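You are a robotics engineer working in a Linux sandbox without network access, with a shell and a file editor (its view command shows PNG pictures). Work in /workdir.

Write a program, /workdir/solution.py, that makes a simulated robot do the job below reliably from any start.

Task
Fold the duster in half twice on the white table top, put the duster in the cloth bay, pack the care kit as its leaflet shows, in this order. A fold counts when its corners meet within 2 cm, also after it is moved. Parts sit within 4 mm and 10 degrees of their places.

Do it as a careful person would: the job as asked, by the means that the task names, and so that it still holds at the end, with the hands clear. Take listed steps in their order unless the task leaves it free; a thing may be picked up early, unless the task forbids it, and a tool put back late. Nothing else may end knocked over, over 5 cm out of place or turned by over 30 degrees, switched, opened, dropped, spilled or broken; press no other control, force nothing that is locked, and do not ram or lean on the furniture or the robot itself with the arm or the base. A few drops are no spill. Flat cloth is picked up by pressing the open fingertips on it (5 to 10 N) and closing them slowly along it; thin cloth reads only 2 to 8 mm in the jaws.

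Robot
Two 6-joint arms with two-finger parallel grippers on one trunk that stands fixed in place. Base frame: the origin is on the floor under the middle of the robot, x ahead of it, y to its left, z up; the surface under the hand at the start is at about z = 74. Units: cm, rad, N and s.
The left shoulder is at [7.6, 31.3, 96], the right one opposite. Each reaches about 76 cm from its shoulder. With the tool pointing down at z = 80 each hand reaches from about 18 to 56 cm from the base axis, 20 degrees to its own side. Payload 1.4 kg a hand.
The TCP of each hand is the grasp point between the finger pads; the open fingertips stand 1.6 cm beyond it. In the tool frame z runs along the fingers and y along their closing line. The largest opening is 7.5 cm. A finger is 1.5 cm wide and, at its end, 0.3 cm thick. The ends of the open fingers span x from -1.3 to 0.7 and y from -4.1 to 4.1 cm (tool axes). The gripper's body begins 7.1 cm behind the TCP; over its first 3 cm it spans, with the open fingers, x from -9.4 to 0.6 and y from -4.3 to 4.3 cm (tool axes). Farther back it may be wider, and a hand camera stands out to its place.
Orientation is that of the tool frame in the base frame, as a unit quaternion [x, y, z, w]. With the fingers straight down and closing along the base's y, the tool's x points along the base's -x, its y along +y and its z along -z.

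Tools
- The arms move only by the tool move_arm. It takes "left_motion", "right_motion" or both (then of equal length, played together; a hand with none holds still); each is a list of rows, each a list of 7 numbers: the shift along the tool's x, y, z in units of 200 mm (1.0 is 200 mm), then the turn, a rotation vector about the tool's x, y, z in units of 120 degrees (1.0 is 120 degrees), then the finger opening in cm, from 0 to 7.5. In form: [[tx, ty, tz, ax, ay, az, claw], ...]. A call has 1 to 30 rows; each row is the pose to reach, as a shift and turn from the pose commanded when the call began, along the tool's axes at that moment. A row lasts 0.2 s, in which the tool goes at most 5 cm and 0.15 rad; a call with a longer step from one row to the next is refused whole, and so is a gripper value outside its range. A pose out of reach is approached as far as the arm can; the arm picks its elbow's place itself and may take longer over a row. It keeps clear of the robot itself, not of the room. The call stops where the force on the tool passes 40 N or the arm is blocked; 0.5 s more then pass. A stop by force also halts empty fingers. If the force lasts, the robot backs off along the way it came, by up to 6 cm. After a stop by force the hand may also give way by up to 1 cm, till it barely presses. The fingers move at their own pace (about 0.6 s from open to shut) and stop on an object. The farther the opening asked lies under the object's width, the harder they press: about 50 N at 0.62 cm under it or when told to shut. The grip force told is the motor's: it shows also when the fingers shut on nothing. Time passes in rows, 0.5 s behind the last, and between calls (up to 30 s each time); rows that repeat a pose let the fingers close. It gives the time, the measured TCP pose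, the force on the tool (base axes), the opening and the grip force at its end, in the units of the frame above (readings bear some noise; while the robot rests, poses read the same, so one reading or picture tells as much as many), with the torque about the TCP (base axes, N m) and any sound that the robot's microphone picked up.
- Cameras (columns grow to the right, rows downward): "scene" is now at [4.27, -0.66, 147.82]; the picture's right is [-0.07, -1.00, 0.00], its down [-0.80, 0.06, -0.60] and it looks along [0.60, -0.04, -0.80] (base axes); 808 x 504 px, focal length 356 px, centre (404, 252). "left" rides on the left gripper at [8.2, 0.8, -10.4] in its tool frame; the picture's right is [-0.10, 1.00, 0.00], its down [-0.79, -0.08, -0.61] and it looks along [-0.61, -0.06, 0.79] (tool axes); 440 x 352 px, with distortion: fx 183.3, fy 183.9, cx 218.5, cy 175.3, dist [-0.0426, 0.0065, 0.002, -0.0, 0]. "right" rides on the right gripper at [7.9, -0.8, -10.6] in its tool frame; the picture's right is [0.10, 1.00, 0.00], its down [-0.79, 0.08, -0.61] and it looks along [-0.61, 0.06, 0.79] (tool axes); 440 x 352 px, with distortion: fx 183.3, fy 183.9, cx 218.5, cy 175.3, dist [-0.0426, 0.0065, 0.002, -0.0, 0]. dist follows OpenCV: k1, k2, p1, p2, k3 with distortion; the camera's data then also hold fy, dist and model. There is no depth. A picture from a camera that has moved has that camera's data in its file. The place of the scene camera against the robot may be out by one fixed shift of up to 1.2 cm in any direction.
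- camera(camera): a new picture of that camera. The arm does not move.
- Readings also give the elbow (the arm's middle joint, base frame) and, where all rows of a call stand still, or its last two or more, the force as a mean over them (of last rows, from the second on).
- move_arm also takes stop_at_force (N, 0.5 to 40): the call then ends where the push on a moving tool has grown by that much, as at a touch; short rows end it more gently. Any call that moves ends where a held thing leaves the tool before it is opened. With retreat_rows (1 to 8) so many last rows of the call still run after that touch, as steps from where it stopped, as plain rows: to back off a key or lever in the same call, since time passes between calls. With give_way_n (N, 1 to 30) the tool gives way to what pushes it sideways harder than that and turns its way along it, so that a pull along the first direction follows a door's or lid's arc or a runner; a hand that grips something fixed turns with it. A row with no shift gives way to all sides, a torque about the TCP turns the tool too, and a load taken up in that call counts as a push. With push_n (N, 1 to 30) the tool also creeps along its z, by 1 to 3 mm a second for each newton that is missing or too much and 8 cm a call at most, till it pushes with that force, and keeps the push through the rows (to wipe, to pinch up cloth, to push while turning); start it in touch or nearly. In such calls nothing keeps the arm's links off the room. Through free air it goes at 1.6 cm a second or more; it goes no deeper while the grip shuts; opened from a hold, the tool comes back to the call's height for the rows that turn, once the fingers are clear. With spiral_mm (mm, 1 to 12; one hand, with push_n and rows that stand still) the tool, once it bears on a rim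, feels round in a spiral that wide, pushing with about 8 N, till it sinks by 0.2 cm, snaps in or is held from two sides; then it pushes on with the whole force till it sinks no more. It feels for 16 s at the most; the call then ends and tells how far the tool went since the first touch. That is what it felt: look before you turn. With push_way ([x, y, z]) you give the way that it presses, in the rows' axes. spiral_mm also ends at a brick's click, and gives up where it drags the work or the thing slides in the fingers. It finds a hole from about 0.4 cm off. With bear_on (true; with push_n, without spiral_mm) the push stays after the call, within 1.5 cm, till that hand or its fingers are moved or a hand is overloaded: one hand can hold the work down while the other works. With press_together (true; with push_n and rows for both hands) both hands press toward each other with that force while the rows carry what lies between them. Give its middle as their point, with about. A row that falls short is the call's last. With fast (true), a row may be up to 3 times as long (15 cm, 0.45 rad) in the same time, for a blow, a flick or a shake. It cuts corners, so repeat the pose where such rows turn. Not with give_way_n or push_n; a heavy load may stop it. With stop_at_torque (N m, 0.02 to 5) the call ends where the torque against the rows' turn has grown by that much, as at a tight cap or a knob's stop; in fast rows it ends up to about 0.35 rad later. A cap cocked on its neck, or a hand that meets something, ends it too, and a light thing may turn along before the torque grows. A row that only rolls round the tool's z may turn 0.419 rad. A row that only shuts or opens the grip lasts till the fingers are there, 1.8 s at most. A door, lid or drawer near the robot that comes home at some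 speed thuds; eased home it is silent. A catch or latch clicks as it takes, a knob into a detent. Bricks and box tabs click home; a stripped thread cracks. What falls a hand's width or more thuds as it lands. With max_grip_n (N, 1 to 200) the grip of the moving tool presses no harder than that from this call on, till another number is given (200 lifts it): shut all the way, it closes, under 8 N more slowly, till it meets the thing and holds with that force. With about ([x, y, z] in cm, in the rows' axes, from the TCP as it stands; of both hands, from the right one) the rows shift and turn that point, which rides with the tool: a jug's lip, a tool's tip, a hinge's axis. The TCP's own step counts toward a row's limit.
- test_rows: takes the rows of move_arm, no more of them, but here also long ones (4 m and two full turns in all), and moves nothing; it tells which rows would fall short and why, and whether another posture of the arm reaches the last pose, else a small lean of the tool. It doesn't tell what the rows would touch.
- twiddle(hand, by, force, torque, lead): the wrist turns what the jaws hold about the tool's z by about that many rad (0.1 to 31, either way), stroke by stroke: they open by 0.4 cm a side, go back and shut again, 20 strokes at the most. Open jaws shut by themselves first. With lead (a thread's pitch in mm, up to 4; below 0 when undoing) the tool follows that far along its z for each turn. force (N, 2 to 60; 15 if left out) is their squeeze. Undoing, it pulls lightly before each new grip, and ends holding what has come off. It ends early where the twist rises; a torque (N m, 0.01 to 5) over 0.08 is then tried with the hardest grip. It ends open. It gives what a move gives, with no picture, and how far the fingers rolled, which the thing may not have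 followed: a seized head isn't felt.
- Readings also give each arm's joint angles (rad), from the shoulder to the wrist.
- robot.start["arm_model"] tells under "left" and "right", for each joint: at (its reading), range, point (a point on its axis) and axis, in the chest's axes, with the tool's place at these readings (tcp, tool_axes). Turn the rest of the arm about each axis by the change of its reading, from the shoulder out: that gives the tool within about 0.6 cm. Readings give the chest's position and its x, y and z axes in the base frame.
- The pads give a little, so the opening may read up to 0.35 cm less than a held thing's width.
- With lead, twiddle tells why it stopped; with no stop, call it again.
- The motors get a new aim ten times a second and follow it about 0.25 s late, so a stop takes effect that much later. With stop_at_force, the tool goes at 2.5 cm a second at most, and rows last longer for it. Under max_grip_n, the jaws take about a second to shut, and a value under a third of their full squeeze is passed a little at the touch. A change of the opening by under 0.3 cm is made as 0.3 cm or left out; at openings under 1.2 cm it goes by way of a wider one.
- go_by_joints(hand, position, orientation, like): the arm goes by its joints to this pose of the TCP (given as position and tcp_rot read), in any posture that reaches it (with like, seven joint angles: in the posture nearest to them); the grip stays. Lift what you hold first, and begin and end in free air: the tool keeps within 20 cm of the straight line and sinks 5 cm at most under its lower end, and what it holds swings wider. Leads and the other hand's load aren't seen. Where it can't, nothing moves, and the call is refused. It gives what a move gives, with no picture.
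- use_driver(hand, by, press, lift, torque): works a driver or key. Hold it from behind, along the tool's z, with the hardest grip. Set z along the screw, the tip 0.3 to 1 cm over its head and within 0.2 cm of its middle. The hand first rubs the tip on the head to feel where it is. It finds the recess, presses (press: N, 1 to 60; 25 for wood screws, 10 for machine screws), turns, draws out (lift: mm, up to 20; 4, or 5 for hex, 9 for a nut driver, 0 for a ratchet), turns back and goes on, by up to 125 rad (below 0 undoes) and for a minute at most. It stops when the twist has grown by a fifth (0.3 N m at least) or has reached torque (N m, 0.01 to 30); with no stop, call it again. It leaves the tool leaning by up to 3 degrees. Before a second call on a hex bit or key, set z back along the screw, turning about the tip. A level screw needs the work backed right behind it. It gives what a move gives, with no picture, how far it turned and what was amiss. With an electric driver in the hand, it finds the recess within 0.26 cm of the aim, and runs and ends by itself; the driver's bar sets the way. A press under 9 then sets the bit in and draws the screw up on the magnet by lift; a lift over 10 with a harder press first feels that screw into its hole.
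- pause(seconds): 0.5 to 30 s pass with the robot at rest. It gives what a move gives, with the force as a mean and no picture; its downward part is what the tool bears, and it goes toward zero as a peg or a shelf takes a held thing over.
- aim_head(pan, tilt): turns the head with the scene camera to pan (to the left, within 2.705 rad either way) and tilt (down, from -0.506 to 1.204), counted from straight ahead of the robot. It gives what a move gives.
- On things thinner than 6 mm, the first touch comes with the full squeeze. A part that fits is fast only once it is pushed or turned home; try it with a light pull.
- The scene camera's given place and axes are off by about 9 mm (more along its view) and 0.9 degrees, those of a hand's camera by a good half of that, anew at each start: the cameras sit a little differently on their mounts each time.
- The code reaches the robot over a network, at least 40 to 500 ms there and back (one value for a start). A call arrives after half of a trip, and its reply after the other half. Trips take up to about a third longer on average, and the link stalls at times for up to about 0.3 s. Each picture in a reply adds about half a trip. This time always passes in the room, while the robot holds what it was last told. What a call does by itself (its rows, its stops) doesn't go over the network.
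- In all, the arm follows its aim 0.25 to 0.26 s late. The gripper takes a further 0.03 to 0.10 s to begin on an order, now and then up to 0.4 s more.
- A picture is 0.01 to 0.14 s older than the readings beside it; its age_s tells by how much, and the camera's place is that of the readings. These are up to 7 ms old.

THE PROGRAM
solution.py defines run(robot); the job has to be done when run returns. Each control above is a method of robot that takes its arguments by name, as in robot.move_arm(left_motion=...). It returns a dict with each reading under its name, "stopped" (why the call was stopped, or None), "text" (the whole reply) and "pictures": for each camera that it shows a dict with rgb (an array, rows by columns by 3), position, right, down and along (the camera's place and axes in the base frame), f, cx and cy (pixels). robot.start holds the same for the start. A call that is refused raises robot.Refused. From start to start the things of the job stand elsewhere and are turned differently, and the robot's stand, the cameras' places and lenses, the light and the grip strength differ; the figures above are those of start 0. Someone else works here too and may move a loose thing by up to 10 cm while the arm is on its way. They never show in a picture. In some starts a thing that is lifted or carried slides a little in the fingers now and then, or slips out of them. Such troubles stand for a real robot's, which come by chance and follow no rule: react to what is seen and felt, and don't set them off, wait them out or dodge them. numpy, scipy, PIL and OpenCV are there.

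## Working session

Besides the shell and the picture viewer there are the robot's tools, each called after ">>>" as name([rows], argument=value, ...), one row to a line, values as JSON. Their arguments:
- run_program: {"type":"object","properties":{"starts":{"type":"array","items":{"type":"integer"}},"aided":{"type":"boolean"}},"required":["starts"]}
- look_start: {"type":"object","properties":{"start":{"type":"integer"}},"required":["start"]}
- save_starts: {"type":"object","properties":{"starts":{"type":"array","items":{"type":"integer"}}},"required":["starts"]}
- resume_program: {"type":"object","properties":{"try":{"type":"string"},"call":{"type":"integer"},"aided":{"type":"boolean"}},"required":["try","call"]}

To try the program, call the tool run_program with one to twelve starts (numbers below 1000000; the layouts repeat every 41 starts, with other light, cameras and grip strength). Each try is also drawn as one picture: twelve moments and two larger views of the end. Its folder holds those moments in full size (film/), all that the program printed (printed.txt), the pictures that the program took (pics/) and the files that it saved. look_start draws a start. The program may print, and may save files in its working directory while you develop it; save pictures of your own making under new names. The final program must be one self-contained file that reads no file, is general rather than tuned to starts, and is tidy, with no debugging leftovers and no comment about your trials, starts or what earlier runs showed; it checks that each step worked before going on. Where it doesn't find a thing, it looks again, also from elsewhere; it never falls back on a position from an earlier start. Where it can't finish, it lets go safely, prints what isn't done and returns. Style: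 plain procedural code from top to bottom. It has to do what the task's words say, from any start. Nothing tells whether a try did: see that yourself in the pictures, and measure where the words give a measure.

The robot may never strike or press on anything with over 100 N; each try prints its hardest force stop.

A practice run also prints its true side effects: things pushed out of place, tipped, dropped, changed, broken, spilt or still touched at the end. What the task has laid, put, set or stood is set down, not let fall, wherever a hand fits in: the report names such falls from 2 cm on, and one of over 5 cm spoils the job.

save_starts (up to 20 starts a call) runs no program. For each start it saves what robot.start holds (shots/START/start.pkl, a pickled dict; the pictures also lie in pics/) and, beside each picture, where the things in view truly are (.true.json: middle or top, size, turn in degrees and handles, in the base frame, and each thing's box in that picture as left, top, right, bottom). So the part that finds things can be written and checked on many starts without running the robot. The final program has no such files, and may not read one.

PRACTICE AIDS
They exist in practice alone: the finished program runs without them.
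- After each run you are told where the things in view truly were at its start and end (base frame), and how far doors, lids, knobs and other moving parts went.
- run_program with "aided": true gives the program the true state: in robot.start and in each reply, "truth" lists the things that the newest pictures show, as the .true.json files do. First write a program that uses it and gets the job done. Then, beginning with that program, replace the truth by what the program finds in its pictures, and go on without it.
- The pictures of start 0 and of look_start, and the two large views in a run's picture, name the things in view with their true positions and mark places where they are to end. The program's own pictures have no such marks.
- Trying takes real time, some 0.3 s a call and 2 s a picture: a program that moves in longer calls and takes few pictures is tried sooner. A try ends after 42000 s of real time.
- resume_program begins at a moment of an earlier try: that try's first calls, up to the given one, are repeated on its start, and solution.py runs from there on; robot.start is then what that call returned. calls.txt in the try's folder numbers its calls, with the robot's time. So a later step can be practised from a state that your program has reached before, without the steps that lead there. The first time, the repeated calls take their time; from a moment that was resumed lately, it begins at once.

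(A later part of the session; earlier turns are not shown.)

```bash
cd /workdir/dev; cat mk.sh; cat dbg3.py dbg4.py | head -150; cat y1.py
```

```text
#!/bin/bash
cd /workdir/dev; cat a_core.py b_cal.py c_see.py d_parts.py e_cloth.py f_run.py dbg2.py dbg3.py dbg4.py "$@" > ../solution.py; python3 -m pyflakes ../solution.py 2>/dev/null | grep -v redefinition | head; python3 -c "import ast;ast.parse(open('../solution.py').read())"

def top(tag='',cam=None,outline=None,k=6,c=None,pts=()):
    cam=cam or picture('scene'); _N[0]+=1
    c=c if c is not None else S['zone']+[14,0]
    x1,y1=c[0]+24,c[1]+25
    X,Y=np.meshgrid(x1-np.arange(48*k)/k,y1-np.arange(50*k)/k,indexing='ij')
    im=sample(cam['rgb'],project(cam,np.stack([X,Y,0*X+74.2],-1)))[:,:,::-1].copy()
    px=lambda q:(int((y1-q[1])*k),int((x1-q[0])*k))
    t=S['truth'].get('duster'); off=gauge()
    if t:
        for i,q in enumerate(t['own_corners']):
            u=px(np.array(q[:2])+off); cv2.putText(im,str(i),(u[0]-4,u[1]+4),0,0.45,(255,0,0),1)
    if outline is not None:
        for q in corners_of(outline):
            if q['flaw']<1.5: cv2.line(im,px(q['tip']-q['inward']*2.5),px(q['tip']-q['inward']*1),(0,160,0) if q['flaw']<1 else (0,0,255),2)
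    for q in pts: cv2.drawMarker(im,px(q),(0,160,0),cv2.MARKER_CROSS,9,1)
    cv2.imwrite(f's{_N[0]:03d}_T{tag}.png',im)
    print('top',_N[0],tag,tr(),'area',outline is not None and round(area_of(outline)), dists())
    return cam
def gauge():
    t=S['truth'].get('care kit caddy')
    if t and 'gauge' not in S: S['gauge']=S['caddy'][0][:2]-t['centre'][:2]
    return S.get('gauge',np.zeros(2))
def dists():
    if not tr(): return
    C=np.array(tr()[0]); return [round(norm(C[i]-C[j]),1) for i,j in((0,1),(1,2),(2,3),(3,0),(0,2),(1,3))]
def near_corner(p):
    if not tr(): return
    E=np.array(tr()[0])[:,:2]+gauge()-p; i=int(np.linalg.norm(E,axis=1).argmin()); return i,E[i].round(1)
def resume(robot,run,tag):
    begin(robot); keepers={k:S[k] for k in('robot','last')}
    S.update(pickle.load(open(f'/workdir/runs/{run}/state_{tag}.pkl','rb'))); S.update(keepers); note(robot.start)
def mark(tag):
    note(S['robot'].pause(seconds=0.5)); dump(tag); print('MARK',tag)
def watch(hand, tag):
    keep(look(hand), hand + '_' + tag.replace(' ', '')); print(tag, tr(), dists(), gap(hand), 'tip', tip_of(hand))
def pairs(ahead):
    if not tr(): return
    C=np.array(tr()[0]); A=np.array([[*ahead,0],[*left_of(ahead),0],[0,0,1]]); m=C.mean(0); m[2]=74
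    return 'in frame', ((C-m)@A.T).round(1).tolist()
def variant():
    import os
    for k in range(1000):
        try: os.mkdir(f'/tmp/variant/{k}'); return k
        except FileExistsError: pass
def set_layers(outline):
    if not tr(): return
    C=np.array(tr()[0]); o=np.argsort(C[:,0]); far,near=list(o[2:]),list(o[:2])
    mate={f:next((n for n in near if (n-f)%2),near[0]) for f in far}
    far.sort(key=lambda f:C[f,2]+C[mate[f],2])
    S['layers']=[far[0],far[1],mate[far[1]],mate[far[0]]]
def layers(ahead):
    if not tr() or 'layers' not in S: return
    S['truth']={t['name']:t for t in S['last'].get('truth',[])} if S['last'].get('truth') and 0 else S['truth']
    C=np.array(tr()[0])[S['layers']]; A=np.array([[*ahead,0],[*left_of(ahead),0],[0,0,1]])
    return ' '.join('(%.1f %.1f %.1f)'%tuple(v) for v in ((C-C[0])@A.T)[1:])+' max %.1f'%max(dists())
def sample_view(view,tag,ahead):
    _N[0]+=1
    pickle.dump(dict(view={k:view.get(k) for k in('pose','f','c','dist','rgb','name','gap','tool')},truth=tr(),gauge=gauge(),
        S={k:v for k,v in S.items() if k in('fix','own gripper','caddy','table','parts','layers','open corner','zone','far','pose','felt table')}),open(f'v{_N[0]:03d}_{tag}.pkl','wb'))
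    keep(view,tag); print(tag.upper(),layers(ahead))
def strip_err(ahead):
    if not tr(): return
    C=np.array(tr()[0]); A=np.array([[*ahead,0],[*left_of(ahead),0],[0,0,1]]); Q=(C-C.mean(0))@A.T
    o=np.argsort(-Q[:,1]); out=[]
    for pair in (o[:2],o[2:]):
        b,t=sorted(pair,key=lambda i:C[i,2]); out.append('(%.1f %.1f %.1f)'%tuple(Q[t]-Q[b]))
    return ' '.join(out)
def side_view(hand,corner,ahead,yaw,pitch,tag):
    S['grip'][hand]=OPEN
    R=tool(yaw,pitch); cam=R@np.array([8.0,0,-12.1])
    ok=travel({hand:[holding(hand,corner+heading(yaw)*(1.5),2.6,R)]})
    view=look(hand); S['far']=(corner,ahead); sample_view(view,tag,ahead)
def samples1(end,ahead):
    S.pop('layers',None); S['ahead']=ahead
    watch('left','released'); watch('right','released'); print('FOLDED',strip_err(ahead))
def samples2(end,ahead,width):
    S['ahead']=ahead
    watch('left','released'); print('RELEASED',layers(ahead))
def ironed(hand,tip,outward):
    play([{hand:(S['aim'][hand][0]-at(outward*3.0,0),S['aim'][hand][1],OPEN)}]*4)
    view=look(hand); S['far']=(tip,outward); sample_view(view,('one' if S['folds']==1 else 'two')+hand,S['ahead'])
    print('IRONED',hand,strip_err(S['ahead']) if S['folds']==1 else layers(S['ahead']), 'moved', near_corner(tip))

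def uvz(p):
    O, U = S['frame']
    q = np.atleast_2d(p) - at(O, 74)
    return np.stack([q[:, :2] @ U, q[:, :2] @ -left_of(U), q[:, 2]], 1).round(1).tolist()

def state(tag):
    if not tr(): return
    C = np.array(tr()[0])[S['layers']] + at(gauge(), 0)
    print(tag, uvz(C), 'L', uvz(tip_of('left')), gap('left'), 'max', max(dists()))

def set_layers(U):
    C = np.array(tr()[0]); o = np.argsort(C[:, :2] @ U); far, near = list(o[2:]), list(o[:2])
    mate = {f: next((n for n in near if (n - f) % 2), near[0]) for f in far}
    far.sort(key=lambda f: C[f, 2] + C[mate[f], 2])
    S['layers'] = [far[0], far[1], mate[far[1]], mate[far[0]]]

def samples2(tag, O=None, U=None):
    keep(look('left'), 'f2' + tag)
    if O is not None:
        S['frame'] = (O, U); set_layers(U)
    state(tag.upper())

def packet_views(outline):
    middle, diagonal = diagonal_of(outline)
    U = heading(S['open corner'] + math.pi / 4); V = -left_of(U); S['far'] = (middle, diagonal, outline)
    S['grip']['left'] = OPEN
    for k, (tag, u, v, z, yaw, pitch) in enumerate((('pktop', 3, 0, 6.5, 0, 0.15), ('pklow', 3.5, 1, 2.8, 0, 0.45), ('pkcorner', 5.4, 5.4, 3, -0.785, 0.15))):
        pose = holding('left', middle + u * U + v * V, z, tool(angle_of(-U) + yaw, pitch))
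        if clearance(placed(hand_points(OPEN), pose), obstacles(('duster',))) > 0.5:
            travel({'left': [pose]}) if k else go_over('left', pose)
            sample_view(look('left'), tag, U)
    withdraw(['left'])

def samples1(end, ahead):
    S.pop('layers', None); S['ahead'] = ahead; S['far'] = (end, ahead)
    S['grip'].update(left=OPEN, right=OPEN)
    travel(facing(end, ahead, 25, [(2, 4.0)] * 2))
    for hand in SIDE: sample_view(look(hand), 'one' + hand, ahead)
    print('FOLDED', strip_err(ahead))


def hanging(tag, hands):
    keep(picture('scene'), 'hang' + tag)
    if tr():
        C = np.array(tr()[0]) + at(gauge(), 0)
        print('HANG', tag, len(hands), 'below', (tip_of(list(hands)[0])[2] - C[:, 2]).round(1), dists())

def patted(tag, corners):
    return
    for hand in corners:
        keep(look(hand), 'pat' + tag + hand)
        print('   pat', tag, hand, tip_of(hand) - at(corners[hand]['tip'], 74), S['last'][hand + '_ft_force'],
              tr() and [(np.array(c) + at(gauge() - corners[hand]['tip'], -74)).round(1).tolist() for c in tr()[0] if norm(c[:2] - corners[hand]['tip']) < 9])

def samples3(tag):
    for hand in SIDE: keep(look(hand), 'sq' + tag + hand)
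    print('SQ', tag, layers(heading(0)), gap('left'), gap('right'), tip_of('left'), tip_of('right'), tr() and tr()[0][S['layers'][0]])

def tent(tag, ahead):
    sample_view(look('left'), 'tent' + tag, ahead) if tag == 'raised' else keep(look('left'), 'tent' + tag)
    if tag in ('raised', 'up'): keep(look('right'), 'tentR' + tag)
    if tr():
        A = np.array([[*ahead, 0], [*-left_of(ahead), 0], [0, 0, 1]]); O = at(tip_of('left')[:2], 74)
        C = np.array(tr()[0])[S['layers']] + at(gauge(), 0)
        print('TENT', tag, 'top/bottom', ((C[2:] - O) @ A.T).round(1).tolist(), 'tipz %.2f' % (tip_of('left')[2] - 74), 'K', ((tip_of('right') - O) @ A.T).round(1), 'F', S['last']['left_ft_force'][2], gap('left'), gap('right'), 'far', C[0].round(1))


V = {}
def run(robot):
    V.update([dict(depth=2.8, force=7), dict(depth=3.6, force=7), dict(depth=3.1, force=7), dict(depth=5.8, force=8)][variant() % 4]); print('VAR', V)
    resume(robot, '174_start1', 'beside')
    try:
        stow(see_cloth('beside'))
        withdraw(); o = see_cloth('bay'); print('BAY', layers(heading(math.pi / 2)), is_in_bay(o), is_square(o)); more_views('right', open_corner(o))
    except LostHold:
        lost()
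```

```bash
cd /workdir/runs; for s in 0 4 22; do echo "== $s"; awk '/PACKET/{p=1} p' 184_start$s/log.txt | grep -E "PACKET|CHK|bear|pinch|GOT|TOW|INBAY|VERDICT|slid|RELEASED|top " | head -32 | cut -c1-230; done
```

```text
== 0
 633.6 PACKET
 643.1 CHK2LEFT (0.1 0.2 0.1) (0.5 -1.6 0.2) (-0.4 -1.0 0.3) max 1.9
 643.1 VERDICT 2 True [1.9, 1.1, 1.1, 0.2, 1.3, 1.7]
 667.1    bear right 0.83 4.6 [-0.2  -0.03]
 668.5    bear right 0.57 6.6 [-0.17 -0.02]
 669.9    bear right -0.68 6.9 [-0.1  -0.05]
 671.3    bear right -0.36 5.0 [-0.14 -0.04]
 678.1 slid right p [49.18 -9.32 75.93] aim [49.18 -9.32 75.93] F [-2.6, 0.5, 3.6] T [0.0, -0.04, -0.03] gap 7.02 0.1 None
 686.9 top 69 loop ([[41.1, -2.2, 74.2], [42.9, -1.8, 74.3], [42.3, -2.7, 74.4], [41.4, -2.2, 74.1]], 0.27, 75.6) area 221 [1.8, 1.1, 1.1, 0.3, 1.3, 1.6]
 688.7 PACKET
 698.1    bear right 0.94 7.6 [ 0.06 -0.07]
 699.5    bear right 0.88 9.2 [ 0.08 -0.06]
 700.9    bear right 0.98 8.3 [ 0.04 -0.02]
 702.3    bear right 0.41 9.2 [ 0.04 -0.01]
 706.9    pinch right [ 48.33 -15.73] open 4.2 down [ 0.04 -0.01  0.07] got [0.01 1.04 0.08] gap 0.2 (2, [-5.2, 11.5, -0.5])
 706.9 GOT (0.1 0.2 0.1) (0.3 -1.8 0.3) (-2.5 -0.2 0.4) max 3.2
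 715.7 TOW (-0.0 0.2 0.2) (0.0 -2.4 0.0) (-3.2 0.4 -0.9) max 4.3
 722.7 top 73 loop ([[45.0, -24.0, 76.0], [47.6, -24.0, 75.8], [44.9, -27.0, 74.9], [45.2, -24.0, 75.9]], 0.28, 77.2) area 226 [2.6, 4.1, 3.2, 0.2, 3.2, 2.4]
 724.5 INBAY False [-6.34 -6.93] [12.06  9.34]
 724.5 top 74 loop ([[45.0, -24.0, 76.0], [47.6, -24.0, 75.8], [44.9, -27.0, 74.9], [45.2, -24.0, 75.9]], 0.28, 77.2) area 228 [2.6, 4.1, 3.2, 0.2, 3.2, 2.4]
 724.5 top 75 trail ([[45.0, -24.0, 76.0], [47.6, -24.0, 75.8], [44.9, -27.0, 74.9], [45.2, -24.0, 75.9]], 0.28, 77.2) area 228 [2.6, 4.1, 3.2, 0.2, 3.2, 2.4]
 734.5    bear right -1.00 6.4 [-0.06  0.33]
 735.9    bear right -0.92 6.1 [-0.06  0.34]
 737.3    bear right -0.84 7.1 [-0.04  0.33]
 738.7    bear right -0.50 6.3 [-0.03  0.32]
 740.1    bear right -0.34 6.6 [-0.06  0.23]
 749.7    pinch right [ 47.98 -28.38] open 4.6 down [-0.06  0.23  0.14] got [-0.5  -0.29  0.16] gap 0.2 (2, [-1.6, 1.8, 1.1])
 761.5 top 76 tail ([[34.6, 13.3, 74.1], [40.0, 5.9, 76.6], [35.5, -20.0, 77.0], [31.7, 6.1, 76.1]], 0.36, 78.7) area 299 [9.5, 26.3, 26.4, 8.0, 33.4, 8.3]
 773.7    bear left -0.76 7.1 [-0.1   0.27]
 775.0    bear left -0.74 7.8 [-0.09  0.27]
 776.4    bear left 1.00 6.8 [-0.08  0.27]
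 777.8    bear left 1.00 9.1 [-0.1   0.18]
== 4
 580.7 PACKET
 590.0 CHK2LEFT (0.2 0.1 0.0) (0.2 -1.0 0.2) (-0.2 -0.7 0.7) max 1.2
 590.0 VERDICT 2 True [0.2, 1.0, 0.7, 1.1, 1.2, 1.0]
 613.2    bear right -0.43 3.7 [0.05 1.11]
 619.9 slid right p [ 43.89 -23.32  75.86] aim [ 43.89 -23.32  75.86] F [0.0, 2.0, 7.2] T [0.02, 0.05, -0.04] gap 6.96 0.1 None
 628.2 top 61 loop ([[39.9, -13.6, 74.1], [40.0, -13.7, 74.1], [40.6, -14.3, 74.9], [41.0, -13.8, 74.3]], 0.27, 75.7) area 225 [0.1, 1.2, 0.9, 1.1, 1.3, 1.0]
 629.9 PACKET
 637.6 CHK2LEFT (0.1 0.1 0.0) (0.2 -1.0 0.2) (-0.4 -0.7 0.8) max 1.3
 637.6 VERDICT 2 True [0.1, 1.2, 0.9, 1.1, 1.3, 1.0]
 656.2    bear right 0.42 5.4 [-0.05  0.03]
 663.0 slid right p [ 44.14 -24.06  75.84] aim [ 44.14 -24.06  75.84] F [2.1, 1.1, 6.5] T [-0.17, 0.04, -0.01] gap 6.96 0.1 None
 669.5 top 65 loop ([[36.8, -16.2, 74.1], [36.9, -16.3, 74.1], [37.4, -16.8, 74.8], [37.9, -16.1, 74.3]], 0.27, 75.7) area 224 [0.1, 1.0, 1.0, 1.1, 1.1, 1.0]
 671.1 PACKET
 679.6    bear right 0.95 8.0 [-0.9 -0.3]
 680.9    bear right 0.56 7.6 [-0.83 -0.36]
 682.3    bear right 0.49 8.6 [-0.84 -0.21]
 683.6    bear right 0.66 7.8 [-0.65 -0.06]
 685.1    bear right 0.57 8.3 [-0.42  0.09]
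 686.5    bear right 0.65 7.2 [-0.25  0.21]
 691.0    pinch right [ 43.05 -30.48] open 4.2 down [-0.25  0.21  0.11] got [0.06 1.78 0.2 ] gap 0.0 (2, [-6.3, 11.5, -1.6])
 698.4    bear right 0.94 6.9 [-0.08  0.03]
 699.7    bear right 0.89 7.8 [-0.09 -0.02]
 701.1    bear right 0.67 9.1 [-0.1   0.01]
 702.4    bear right 0.32 10.0 [-0.12  0.06]
 707.4    pinch right [ 44.08 -29.7 ] open 4.7 down [-0.12  0.06 -0.03] got [0.62 1.81 0.11] gap 0.2 (2, [-5.5, 10.6, -1.3])
 707.4 GOT (0.1 0.1 0.0) (-0.3 -2.9 0.2) (-1.9 -1.6 0.5) max 3.0
 716.5 TOW (-0.0 0.1 0.1) (-1.4 -3.1 -0.2) (-3.2 -0.1 0.0) max 3.5
 723.7 top 70 loop ([[39.8, -39.0, 74.9], [39.9, -39.0, 74.9], [40.0, -42.3, 74.9], [43.0, -40.3, 74.7]], 0.29, 76.5) area 75 [0.1, 3.3, 3.6, 3.5, 3.3, 3.4]
 725.5 INBAY True [-4.92  3.24] [10.29  8.63]
 725.5 top 71 loop ([[39.8, -39.0, 74.9], [39.9, -39.0, 74.9], [40.0, -42.3, 74.9], [43.0, -40.3, 74.7]], 0.29, 76.5) area 74 [0.1, 3.3, 3.6, 3.5, 3.3, 3.4]
 725.5 top 72 trail ([[39.8, -39.0, 74.9], [39.9, -39.0, 74.9], [40.0, -42.3, 74.9], [43.0, -40.3, 74.7]], 0.29, 76.5) area 74 [0.1, 3.3, 3.6, 3.5, 3.3, 3.4]
 734.3    bear right -0.75 7.9 [0.   0.27]
== 22
 620.5 PACKET
 629.5 CHK2LEFT (-0.3 1.2 0.0) (0.2 1.3 0.0) (-1.2 1.3 0.4) max 1.8
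 629.5 VERDICT 2 True [1.8, 1.5, 0.5, 1.3, 1.3, 1.0]
 652.7    bear right -0.51 4.8 [0.16 1.44]
 654.1    bear right -1.00 6.4 [0.3  1.28]
 655.6    bear right -1.00 6.6 [0.22 1.05]
 657.0    bear right -0.40 5.5 [0.08 0.65]
 663.8 slid right p [ 48.95 -14.8   75.91] aim [ 48.95 -14.8   75.91] F [-2.6, 0.2, 4.6] T [0.05, -0.04, -0.05] gap 7.01 0.2 None
 672.6 top 71 loop ([[43.8, -8.3, 74.1], [42.4, -9.6, 74.4], [42.5, -8.2, 74.1], [42.6, -8.6, 74.1]], 0.26, 76.7) area 218 [1.9, 1.4, 0.4, 1.2, 1.3, 1.1]
 674.4 PACKET
 683.6    bear right 0.99 7.7 [ 0.16 -0.45]
 685.0    bear right 0.96 8.9 [ 0.15 -0.41]
 686.4    bear right 0.95 9.5 [ 0.15 -0.33]
 687.8    bear right 0.81 8.2 [ 0.14 -0.17]
 689.2    bear right 0.77 9.2 [ 0.12 -0.07]
 690.6    bear right -0.43 10.1 [ 0.12 -0.05]
 697.0    pinch right [ 49.6  -21.69] open 4.2 down [ 0.12 -0.05  0.07] got [0.15 1.94 0.14] gap 1.15 (1, [-5.2, 11.8, -0.8])
 697.0 GOT (-0.2 1.2 0.0) (0.2 1.2 0.0) (-1.0 1.6 0.3) max 1.9
 705.9 TOW (0.1 0.4 0.1) (-0.1 0.1 0.2) (-2.5 1.1 0.3) max 2.7
 713.6 top 75 loop ([[44.6, -30.6, 74.5], [43.5, -33.1, 74.9], [44.5, -30.7, 74.7], [44.2, -30.5, 74.7]], 0.26, 77.0) area 216 [2.8, 2.6, 0.4, 0.5, 0.2, 2.7]
 715.4 INBAY True [-6.26 -7.02] [9.42 8.73]
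 718.8 CHK3RIGHT (0.1 0.4 0.2) (-0.1 0.1 0.2) (-2.6 0.9 0.4) max 2.8
 718.8 VERDICT 3 False [2.8, 2.6, 0.4, 0.5, 0.2, 2.7]
 723.8 top 79 loop ([[44.6, -30.6, 74.5], [43.5, -33.1, 74.9], [44.5, -30.7, 74.7], [44.2, -30.5, 74.7]], 0.26, 77.0) area 216 [2.8, 2.6, 0.4, 0.5, 0.2, 2.7]
 723.8 top 80 trail ([[44.6, -30.6, 74.5], [43.5, -33.1, 74.9], [44.5, -30.7, 74.7], [44.2, -30.5, 74.7]], 0.26, 77.0) area 216 [2.8, 2.6, 0.4, 0.5, 0.2, 2.7]
 733.5    bear right -1.00 6.1 [-0.    0.17]
 734.9    bear right -0.60 6.4 [-0.01  0.2 ]
 736.3    bear right -0.73 5.5 [-0.01  0.15]
 737.7    bear right -0.74 7.2 [-0.03  0.1 ]
 739.1    bear right -0.19 6.1 [-0.02  0.14]
 750.5    pinch right [ 47.55 -34.17] open 4.6 down [-0.02  0.14  0.19] got [-0.23 -0.06  0.19] gap 0.19 (1, [-2.1, 1.6, -1.3])
 762.4 top 81 tail ([[34.5, 2.2, 75.0], [34.7, -20.1, 74.9], [32.8, 1.3, 74.1], [33.7, 6.0, 74.1]], 0.41, 79.0) area 375 [22.3, 21.5, 4.8, 4.0, 2.1, 26.1]
```

```bash
cd /workdir/runs; for r in 172 173 174 175 176 177 178; do echo "== $r"; grep -E "VAR|bear|pinch|GOT|TOW|BAY|SLID" ${r}_start1/log.txt | cut -c1-200; done
```

```text
== 172
   0.0 VAR {'depth': 4.5, 'force': 8}
 607.4    bear right 0.64 4.9 [0.28 0.21]
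 608.8    bear right -1.00 4.5 [0.3  0.18]
 610.1    bear right -0.51 6.2 [0.24 0.21]
 611.6    bear right -0.72 4.5 [0.22 0.17]
 613.0    bear right -0.21 4.4 [0.22 0.2 ]
 628.5 SLID (array([ 49.26, -15.1 ]), array([-7.58,  7.9 ])) [ 49.95 -14.78] 2.335403058404042 (0.1 0.1 0.1) (0.7 -0.9 0.1) (-0.1 -0.6 1.0) max 1.2
 639.7    bear right 0.88 9.7 [ 0.13 -0.75]
 641.1    bear right 0.90 10.3 [ 0.11 -0.71]
 642.5    bear right 0.81 9.2 [ 0.08 -0.35]
 643.9    bear right 0.78 10.5 [ 0.06 -0.15]
 645.3    bear right 0.88 9.7 [0.04 0.14]
 646.8    bear right -0.28 9.6 [0.04 0.15]
 653.8    pinch right [ 48.49 -20.35] open 5.7 down [0.04 0.15 0.14] got [-0.15  2.57  0.21] gap 1.0 (3, [-4.7, 11.6, 0.1])
 653.8 GOT (0.1 0.1 0.1) (0.7 -0.9 0.1) (-0.2 -0.6 0.9) max 1.2
 656.4 TOW (0.0 0.0 0.1) (0.5 -1.0 0.1) (-1.3 -0.3 0.9) max 2.1
 659.5 TOW (0.1 0.1 0.1) (0.7 -0.9 0.1) (-1.6 -0.6 1.0) max 2.5
 662.0 TOW (0.1 0.1 0.1) (0.5 -1.0 0.1) (-1.7 -0.4 0.8) max 2.4
 664.7 TOW (0.1 0.2 0.0) (0.4 -0.8 0.0) (-1.2 -0.2 1.6) max 2.3
 667.2 TOW (0.0 -0.1 0.6) (0.0 -1.2 1.1) (-0.9 -0.5 -0.4) max 1.9
 669.4 TOW (0.1 -0.1 0.0) (0.2 -1.2 0.1) (-2.1 -0.3 0.9) max 2.6
 680.7 BAY (0.2 -0.1 0.0) (0.3 -1.1 0.1) (-2.0 -0.3 0.9) max 2.6 True True True
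== 173
   0.0 VAR {'depth': 2.4, 'force': 6}
 607.3    bear right 0.47 3.1 [0.31 0.12]
 608.7    bear right -0.05 6.7 [0.31 0.17]
 624.1 SLID (array([ 49.7 , -15.01]), array([-7.53,  7.96])) [ 49.95 -14.78] 2.327972705804666 (-0.0 0.1 0.1) (0.6 -0.9 0.1) (-0.2 -0.7 1.0) max 1.2
 635.1    bear right 0.86 8.3 [ 0.19 -0.71]
 636.6    bear right 0.90 6.1 [ 0.18 -0.68]
 638.0    bear right 0.42 6.5 [ 0.11 -0.37]
 642.5    pinch right [ 48.75 -21.54] open 3.6 down [ 0.11 -0.37  0.38] got [0.61 1.82 0.26] gap 0.0 (3, [-5.9, 12.7, -0.2])
 650.2    bear right 0.98 6.5 [-0.04  0.05]
 651.6    bear right 0.76 6.6 [-0.02  0.04]
 653.0    bear right 0.82 7.8 [-0.01  0.08]
 654.4    bear right 0.19 7.7 [-0.02  0.07]
 659.2    pinch right [ 48.2  -20.02] open 4.4 down [-0.02  0.07  0.2 ] got [0.05 1.01 0.22] gap 0.25 (3, [-5.4, 11.5, -0.4])
 659.2 GOT (0.2 0.1 0.1) (0.5 -0.9 0.1) (-0.7 -0.9 1.1) max 1.7
 661.6 TOW (0.2 0.1 0.1) (0.5 -0.9 0.1) (-0.8 -0.9 1.0) max 1.7
 664.5 TOW (0.1 0.1 0.0) (0.4 -1.8 0.1) (-1.1 -1.8 0.9) max 2.4
 666.7 TOW (0.1 0.1 0.1) (0.3 -2.1 0.1) (-1.2 -1.9 0.8) max 2.5
 669.4 TOW (0.6 0.1 0.3) (1.2 -2.2 0.1) (0.7 -2.2 1.8) max 2.9
 671.7 TOW (-0.3 -0.1 1.0) (0.0 -2.8 1.7) (-0.9 -2.8 1.1) max 3.3
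 673.8 TOW (0.1 0.0 0.5) (0.9 -2.8 0.1) (-0.7 -2.6 0.8) max 2.9
 685.3 BAY (-0.0 0.1 0.5) (0.9 -2.8 0.1) (-0.6 -2.6 0.8) max 3.1 True False False
== 174
   0.0 VAR {'depth': 3.2, 'force': 7}
 607.4    bear right 0.93 1.9 [0.28 0.08]
 608.8    bear right -1.00 5.8 [0.3  0.17]
 610.2    bear right -0.58 5.2 [0.26 0.15]
 611.6    bear right -0.76 4.2 [0.23 0.13]
 613.0    bear right -0.53 6.7 [0.25 0.16]
 614.4    bear right -0.67 6.6 [0.23 0.16]
 629.7 SLID (array([ 49.23, -15.09]), array([-7.62,  7.87])) [ 49.95 -14.78] 2.339865717442688 (-0.0 0.1 0.1) (0.6 -0.9 0.1) (-0.2 -0.7 1.0) max 1.2
 641.1    bear right 0.92 9.1 [ 0.07 -0.76]
 642.5    bear right 0.78 7.6 [ 0.05 -0.68]
 643.9    bear right 0.74 8.8 [ 0.03 -0.48]
 645.3    bear right 0.70 9.3 [ 0.02 -0.17]
 646.8    bear right 0.59 6.4 [0.02 0.04]
 648.2    bear right 0.80 8.2 [0.01 0.05]
 653.0    pinch right [ 48.51 -21.01] open 4.4 down [0.01 0.05 0.17] got [-0.06  2.16  0.19] gap 0.25 (3, [-6.0, 11.9, -0.1])
 653.0 GOT (0.1 0.1 0.1) (0.8 -0.8 0.1) (0.2 -0.6 1.0) max 1.2
 655.4 TOW (0.2 0.1 0.1) (1.0 -0.7 0.1) (0.5 -0.6 1.0) max 1.3
 658.4 TOW (0.2 0.2 0.1) (1.1 -0.5 0.1) (0.6 -0.6 1.0) max 1.3
 660.6 TOW (0.3 0.1 0.1) (1.1 -0.7 0.1) (0.7 -0.7 1.0) max 1.4
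 663.4 TOW (0.1 0.3 0.0) (0.3 -0.5 -0.6) (0.9 -0.6 -0.1) max 1.2
 665.7 TOW (0.4 0.1 0.1) (0.8 -0.7 1.2) (0.6 -1.0 2.1) max 2.4
 668.0 TOW (0.4 0.2 0.1) (1.0 -0.7 0.1) (1.1 -0.9 0.9) max 1.7
 679.2 BAY (0.5 0.2 0.1) (1.0 -0.7 0.1) (1.1 -0.9 0.9) max 1.7 True True False
== 175
   0.0 VAR {'depth': 2.8, 'force': 7}
 641.7    bear right 0.94 6.9 [ 0.14 -0.76]
 643.2    bear right 0.64 9.4 [ 0.15 -0.68]
 644.6    bear right 0.82 9.8 [ 0.14 -0.59]
 646.0    bear right 0.74 9.4 [ 0.03 -0.15]
 647.4    bear right 0.63 8.7 [-0.03  0.19]
 648.8    bear right 0.70 10.0 [-0.01  0.19]
 653.5    pinch right [ 48.44 -21.32] open 4.0 down [-0.01  0.19  0.15] got [-0.07  1.94  0.19] gap 0.5 (3, [-4.7, 12.7, -0.2])
 653.5 GOT (-0.0 0.1 0.1) (0.5 -0.9 0.1) (-0.1 -0.7 1.0) max 1.2
 662.6 TOW (0.3 0.0 0.1) (0.8 -1.0 0.1) (0.5 -1.1 0.9) max 1.5
 670.2 BAY (0.3 0.0 0.1) (0.8 -1.0 0.1) (0.6 -1.1 0.9) max 1.5 True True
== 176
   0.0 VAR {'depth': 3.6, 'force': 7}
 641.7    bear right 0.88 7.6 [ 0.08 -0.71]
 643.2    bear right 0.68 8.6 [ 0.09 -0.63]
 644.6    bear right 0.82 9.7 [ 0.09 -0.48]
 646.0    bear right 0.63 7.3 [ 0.04 -0.18]
 647.4    bear right 0.72 8.1 [ 0.05 -0.13]
 648.8    bear right 0.79 10.0 [0.06 0.07]
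 654.4    pinch right [ 48.44 -21.02] open 4.8 down [0.06 0.07 0.17] got [-0.05  2.4   0.2 ] gap 0.25 (0, [-6.4, 11.5, -1.2])
 654.4 GOT (0.3 0.1 0.1) (1.0 -0.8 0.1) (0.4 -0.6 1.0) max 1.3
 663.6 TOW (0.3 0.2 0.1) (1.1 -0.8 0.1) (1.1 -1.0 0.9) max 1.7
 671.5 BAY (0.4 0.2 0.1) (1.1 -0.8 0.1) (1.1 -1.0 0.9) max 1.7 True True
== 177
   0.0 VAR {'depth': 3.1, 'force': 7}
 641.7    bear right 0.93 8.0 [ 0.2  -0.85]
 643.2    bear right 0.69 9.5 [ 0.18 -0.75]
 644.6    bear right 0.60 7.8 [ 0.12 -0.46]
 646.0    bear right 0.59 10.2 [ 0.05 -0.12]
 647.4    bear right 0.86 8.7 [0.01 0.15]
 648.8    bear right 0.73 10.8 [0.02 0.13]
 653.6    pinch right [ 48.44 -21.27] open 4.3 down [0.02 0.13 0.15] got [-0.12  2.14  0.2 ] gap 0.3 (3, [-5.2, 12.6, -0.1])
 653.6 GOT (-0.0 0.1 0.1) (0.7 -0.9 0.1) (0.1 -0.7 1.0) max 1.2
 662.9 TOW (0.2 0.1 0.1) (0.5 -0.8 0.1) (0.5 -1.0 0.9) max 1.4
 670.5 BAY (0.2 0.0 0.1) (0.6 -0.9 0.1) (0.5 -1.1 0.8) max 1.4 True True
== 178
   0.0 VAR {'depth': 5.8, 'force': 8}
 641.6    bear right 0.96 9.2 [ 0.05 -0.63]
 643.2    bear right 0.69 9.1 [ 0.03 -0.54]
 644.6    bear right 0.71 9.2 [ 0.02 -0.35]
 646.0    bear right 0.69 10.4 [ 0.04 -0.2 ]
 647.4    bear right 0.86 9.3 [ 0.02 -0.08]
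 648.8    bear right -0.14 9.9 [ 0.   -0.04]
 654.9    pinch right [ 48.44 -19.82] open 7.0 down [ 0.   -0.04  0.13] got [-0.05  3.13  0.23] gap 0.28 (3, [-4.6, 9.6, 0.4])
 654.9 GOT (0.3 0.0 0.1) (1.0 -1.0 0.1) (-0.8 -0.5 1.2) max 2.2
 664.7 TOW (-0.3 -0.3 0.1) (-1.0 -1.8 0.2) (-2.7 -1.4 0.9) max 3.2
 672.3 BAY (-0.2 -0.3 0.1) (-0.6 -1.8 0.2) (-2.2 -1.2 1.0) max 2.7 False False
```

```bash
cd /workdir/dev; cat pt.py; cat p8.py; sed -n 1,60p dbg2.py; ls ../runs/184_start22 | head -30; ls ../runs/184_start22/pics | head; head -20 ../runs/184_start22/calls.txt | cut -c1-200
```

```text
"""pt.py run_glob start_regex stop_regex line_regex cam [x0 y0 x1 y1 k cols]: the program's pictures at matching log lines"""
import sys,glob,re,cv2,numpy as np,os
a=sys.argv; x0,y0,x1,y1,k,cols=[float(v) if i==4 else int(v) for i,v in enumerate(a[6:12])] if len(a)>6 else (110,140,310,310,1.5,6)
ims=[]
for d in sorted(sum([glob.glob('/workdir/runs/'+g) for g in a[1].split(',')],[]),key=lambda d:(d.split('_start')[0],int(d.split('start')[-1]))):
    calls=[(int(l.split()[0]),float(l.split()[1])) for l in open(d+'/calls.txt') if l.split()[-1]=='camera']
    P=sorted((int(os.path.basename(f).split('_')[0]),f) for f in glob.glob(d+'/pics/*.png')); P=[p for p in P if p[0]>0]
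    calls=[(p[0],c[1]) for p,c in zip(P[::-1],calls[::-1]) if p[1].endswith(a[5]+'.png')]; on=False
    for l in open(d+'/log.txt'):
        if re.search(a[2],l): on=True
        if on and re.search(a[4],l):
            t=float(l.split()[0]); n=min(calls,key=lambda c:abs(c[1]-t))[0]
            im=cv2.resize(cv2.imread(f'{d}/pics/{n:03d}_{a[5]}.png')[::-1,::-1][y0:y1,x0:x1],None,fx=k,fy=k,interpolation=cv2.INTER_CUBIC)
            im=np.uint8(255*(im/255.)**0.75)
            cv2.putText(im,d.split('/')[-1].replace('_start','/')+' '+' '.join(l.split()[:2]),(2,14),0,0.5,(0,0,255),1); ims.append(im)
        if re.search(a[3],l): on=False
ims+=[ims[0]*0]*(-len(ims)%cols)
cv2.imwrite('/tmp/m.png',np.vstack([np.hstack(ims[i:i+cols]) for i in range(0,len(ims),cols)]))
import os; os.chdir('/workdir/dev')
for f in('a_core','b_cal','c_see','d_parts'): exec(open(f+'.py').read())
import pickle,glob,json,sys
np.set_printoptions(suppress=True,precision=2,linewidth=200)
TN={'pot':'touch up pot','tin':'green beeswax tin','bottle':'worktop oil bottle','cork':'cork block',**{c:c+' filler stick' for c in ("black", "brown", "yellow", "white")}}
accepted=lambda *a:True
def load(run,tag='survey'):
    S.update(pickle.load(open(f'/workdir/runs/{run}/state_{tag}.pkl','rb')))
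def pic(run,n,g=7.5):
    f=glob.glob(f'/workdir/runs/{run}/pics/{n:03d}_*.png')[0]; name=f[:-4].split('_')[-1]
    j=json.load(open(f[:-3]+'json')); j['rgb']=cv2.imread(f)[:,:,::-1].copy()
    return studied(calibrated(dict(camera_of(j),name=name,gap=g)))


import pickle, builtins
_LOGF=open('log.txt','w')
def print(*a):
    builtins.print('%6.1f'%S.get('last',{}).get('time',0),*a,file=_LOGF); _LOGF.flush()
np.set_printoptions(suppress=True,precision=2,linewidth=200)
d=math.radians
_N=[0]
TN={'pot':'touch up pot','tin':'green beeswax tin','bottle':'worktop oil bottle','cork':'cork block',**{c:c+' filler stick' for c in ("black", "brown", "yellow", "white")}}
def tr():
    t=S.get('truth',{}).get('duster')
    return t and (t['own_corners'],t['lies_open'],t['top_z'])
def keep(cam,tag,pts=(),shapes=(),k=1):
    _N[0]+=1
    im=cv2.resize(cam['rgb'][:,:,::-1],None,fx=k,fy=k,interpolation=cv2.INTER_CUBIC).copy()
    for p in pts:
        u=(project(cam,p)+.5)*k-.5; cv2.drawMarker(im,(int(round(u[0])),int(round(u[1]))),(255,0,0),cv2.MARKER_CROSS,9,1)
    for sh,pose in shapes:
        _,px,_,ok=edges_seen(sh,cam,pose[0][None],pose[1])
        for u in (px[ok]+.5)*k-.5: cv2.circle(im,(int(round(u[0])),int(round(u[1]))),0,(255,255,0),-1)
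    cv2.imwrite(f's{_N[0]:03d}_{tag}.png',im if cam['name']=='scene' else im[::-1,::-1])
def snap(name='scene',tag=''):
    c=picture(name); keep(c,name+tag); print('snap',_N[0],name,tag,tr()); return c
def st(h,tag=''):
    l=S['last']; print(tag,h,'p',S['pose'][h][0],'aim',S['aim'][h][0],'F',l[h+'_ft_force'],'T',l[h+'_wrist_torque'],'gap',l[h+'_finger_gap'],l[h+'_gripper_force'],l['stopped'])
def top(tag='',cam=None,pts=(),k=7,c=None):
    cam=cam or picture('scene'); _N[0]+=1
    c=c if c is not None else S['zone']['middle']
    x1,y1=c[0]+25,c[1]+25
    X,Y=np.meshgrid(x1-np.arange(50*k)/k,y1-np.arange(50*k)/k,indexing='ij')
    im=sample(cam['rgb'],project(cam,np.stack([X,Y,0*X+74.2],-1)))[:,:,::-1].copy()
    t=S['truth'].get('duster')
    if t:
        for i,q in enumerate(t['own_corners']): cv2.putText(im,str(i),(int((y1-q[1])*k)-4,int((x1-q[0])*k)+4),0,0.5,(255,0,0),1)
    for q in pts: cv2.drawMarker(im,(int((y1-q[1])*k),int((x1-q[0])*k)),(0,160,0),cv2.MARKER_CROSS,9,1)
    cv2.imwrite(f's{_N[0]:03d}_{tag}.png',im)
    print('top',_N[0],tag,tr())
    return cam
def dist():
    if not tr(): return
    C=np.array(tr()[0]); print('   dist',[round(norm(C[i]-C[j]),1) for i,j in((0,1),(1,2),(2,3),(3,0),(0,2),(1,3))])
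def dump(tag):
    pickle.dump({k:v for k,v in S.items() if k not in('robot','last')},open(f'state_{tag}.pkl','wb'))
calls.txt
film
film.png
log.txt
o012.pkl
o015.pkl
o021.pkl
o024.pkl
o032.pkl
o052.pkl
o053.pkl
o067.pkl
o071.pkl
o075.pkl
o079.pkl
o082.pkl
o085.pkl
o092.pkl
o099.pkl
o109.pkl
pics
printed.txt
s001_T.png
s002_bottle_look.png
s003_bottle_look.png
s004_yellow_look.png
s005_yellow_look.png
s006_pot_look.png
s007_pot_look.png
s008_black_look.png
000_left.json
000_left.png
000_right.json
000_right.png
000_scene.json
000_scene.png
010_scene.json
010_scene.png
013_left.json
013_left.png
1 0.2 s test_rows
2 0.5 s test_rows
3 0.8 s test_rows
4 1.1 s test_rows
5 1.4 s test_rows
6 1.7 s test_rows
7 5.3 s move_arm
8 6.7 s aim_head
9 7.0 s camera
10 10.4 s move_arm
11 11.7 s pause
12 12.0 s camera
13 12.4 s camera
14 15.3 s move_arm
15 16.7 s pause
16 16.9 s camera
17 17.4 s camera
18 20.7 s move_arm
19 22.0 s pause
20 22.3 s camera
```

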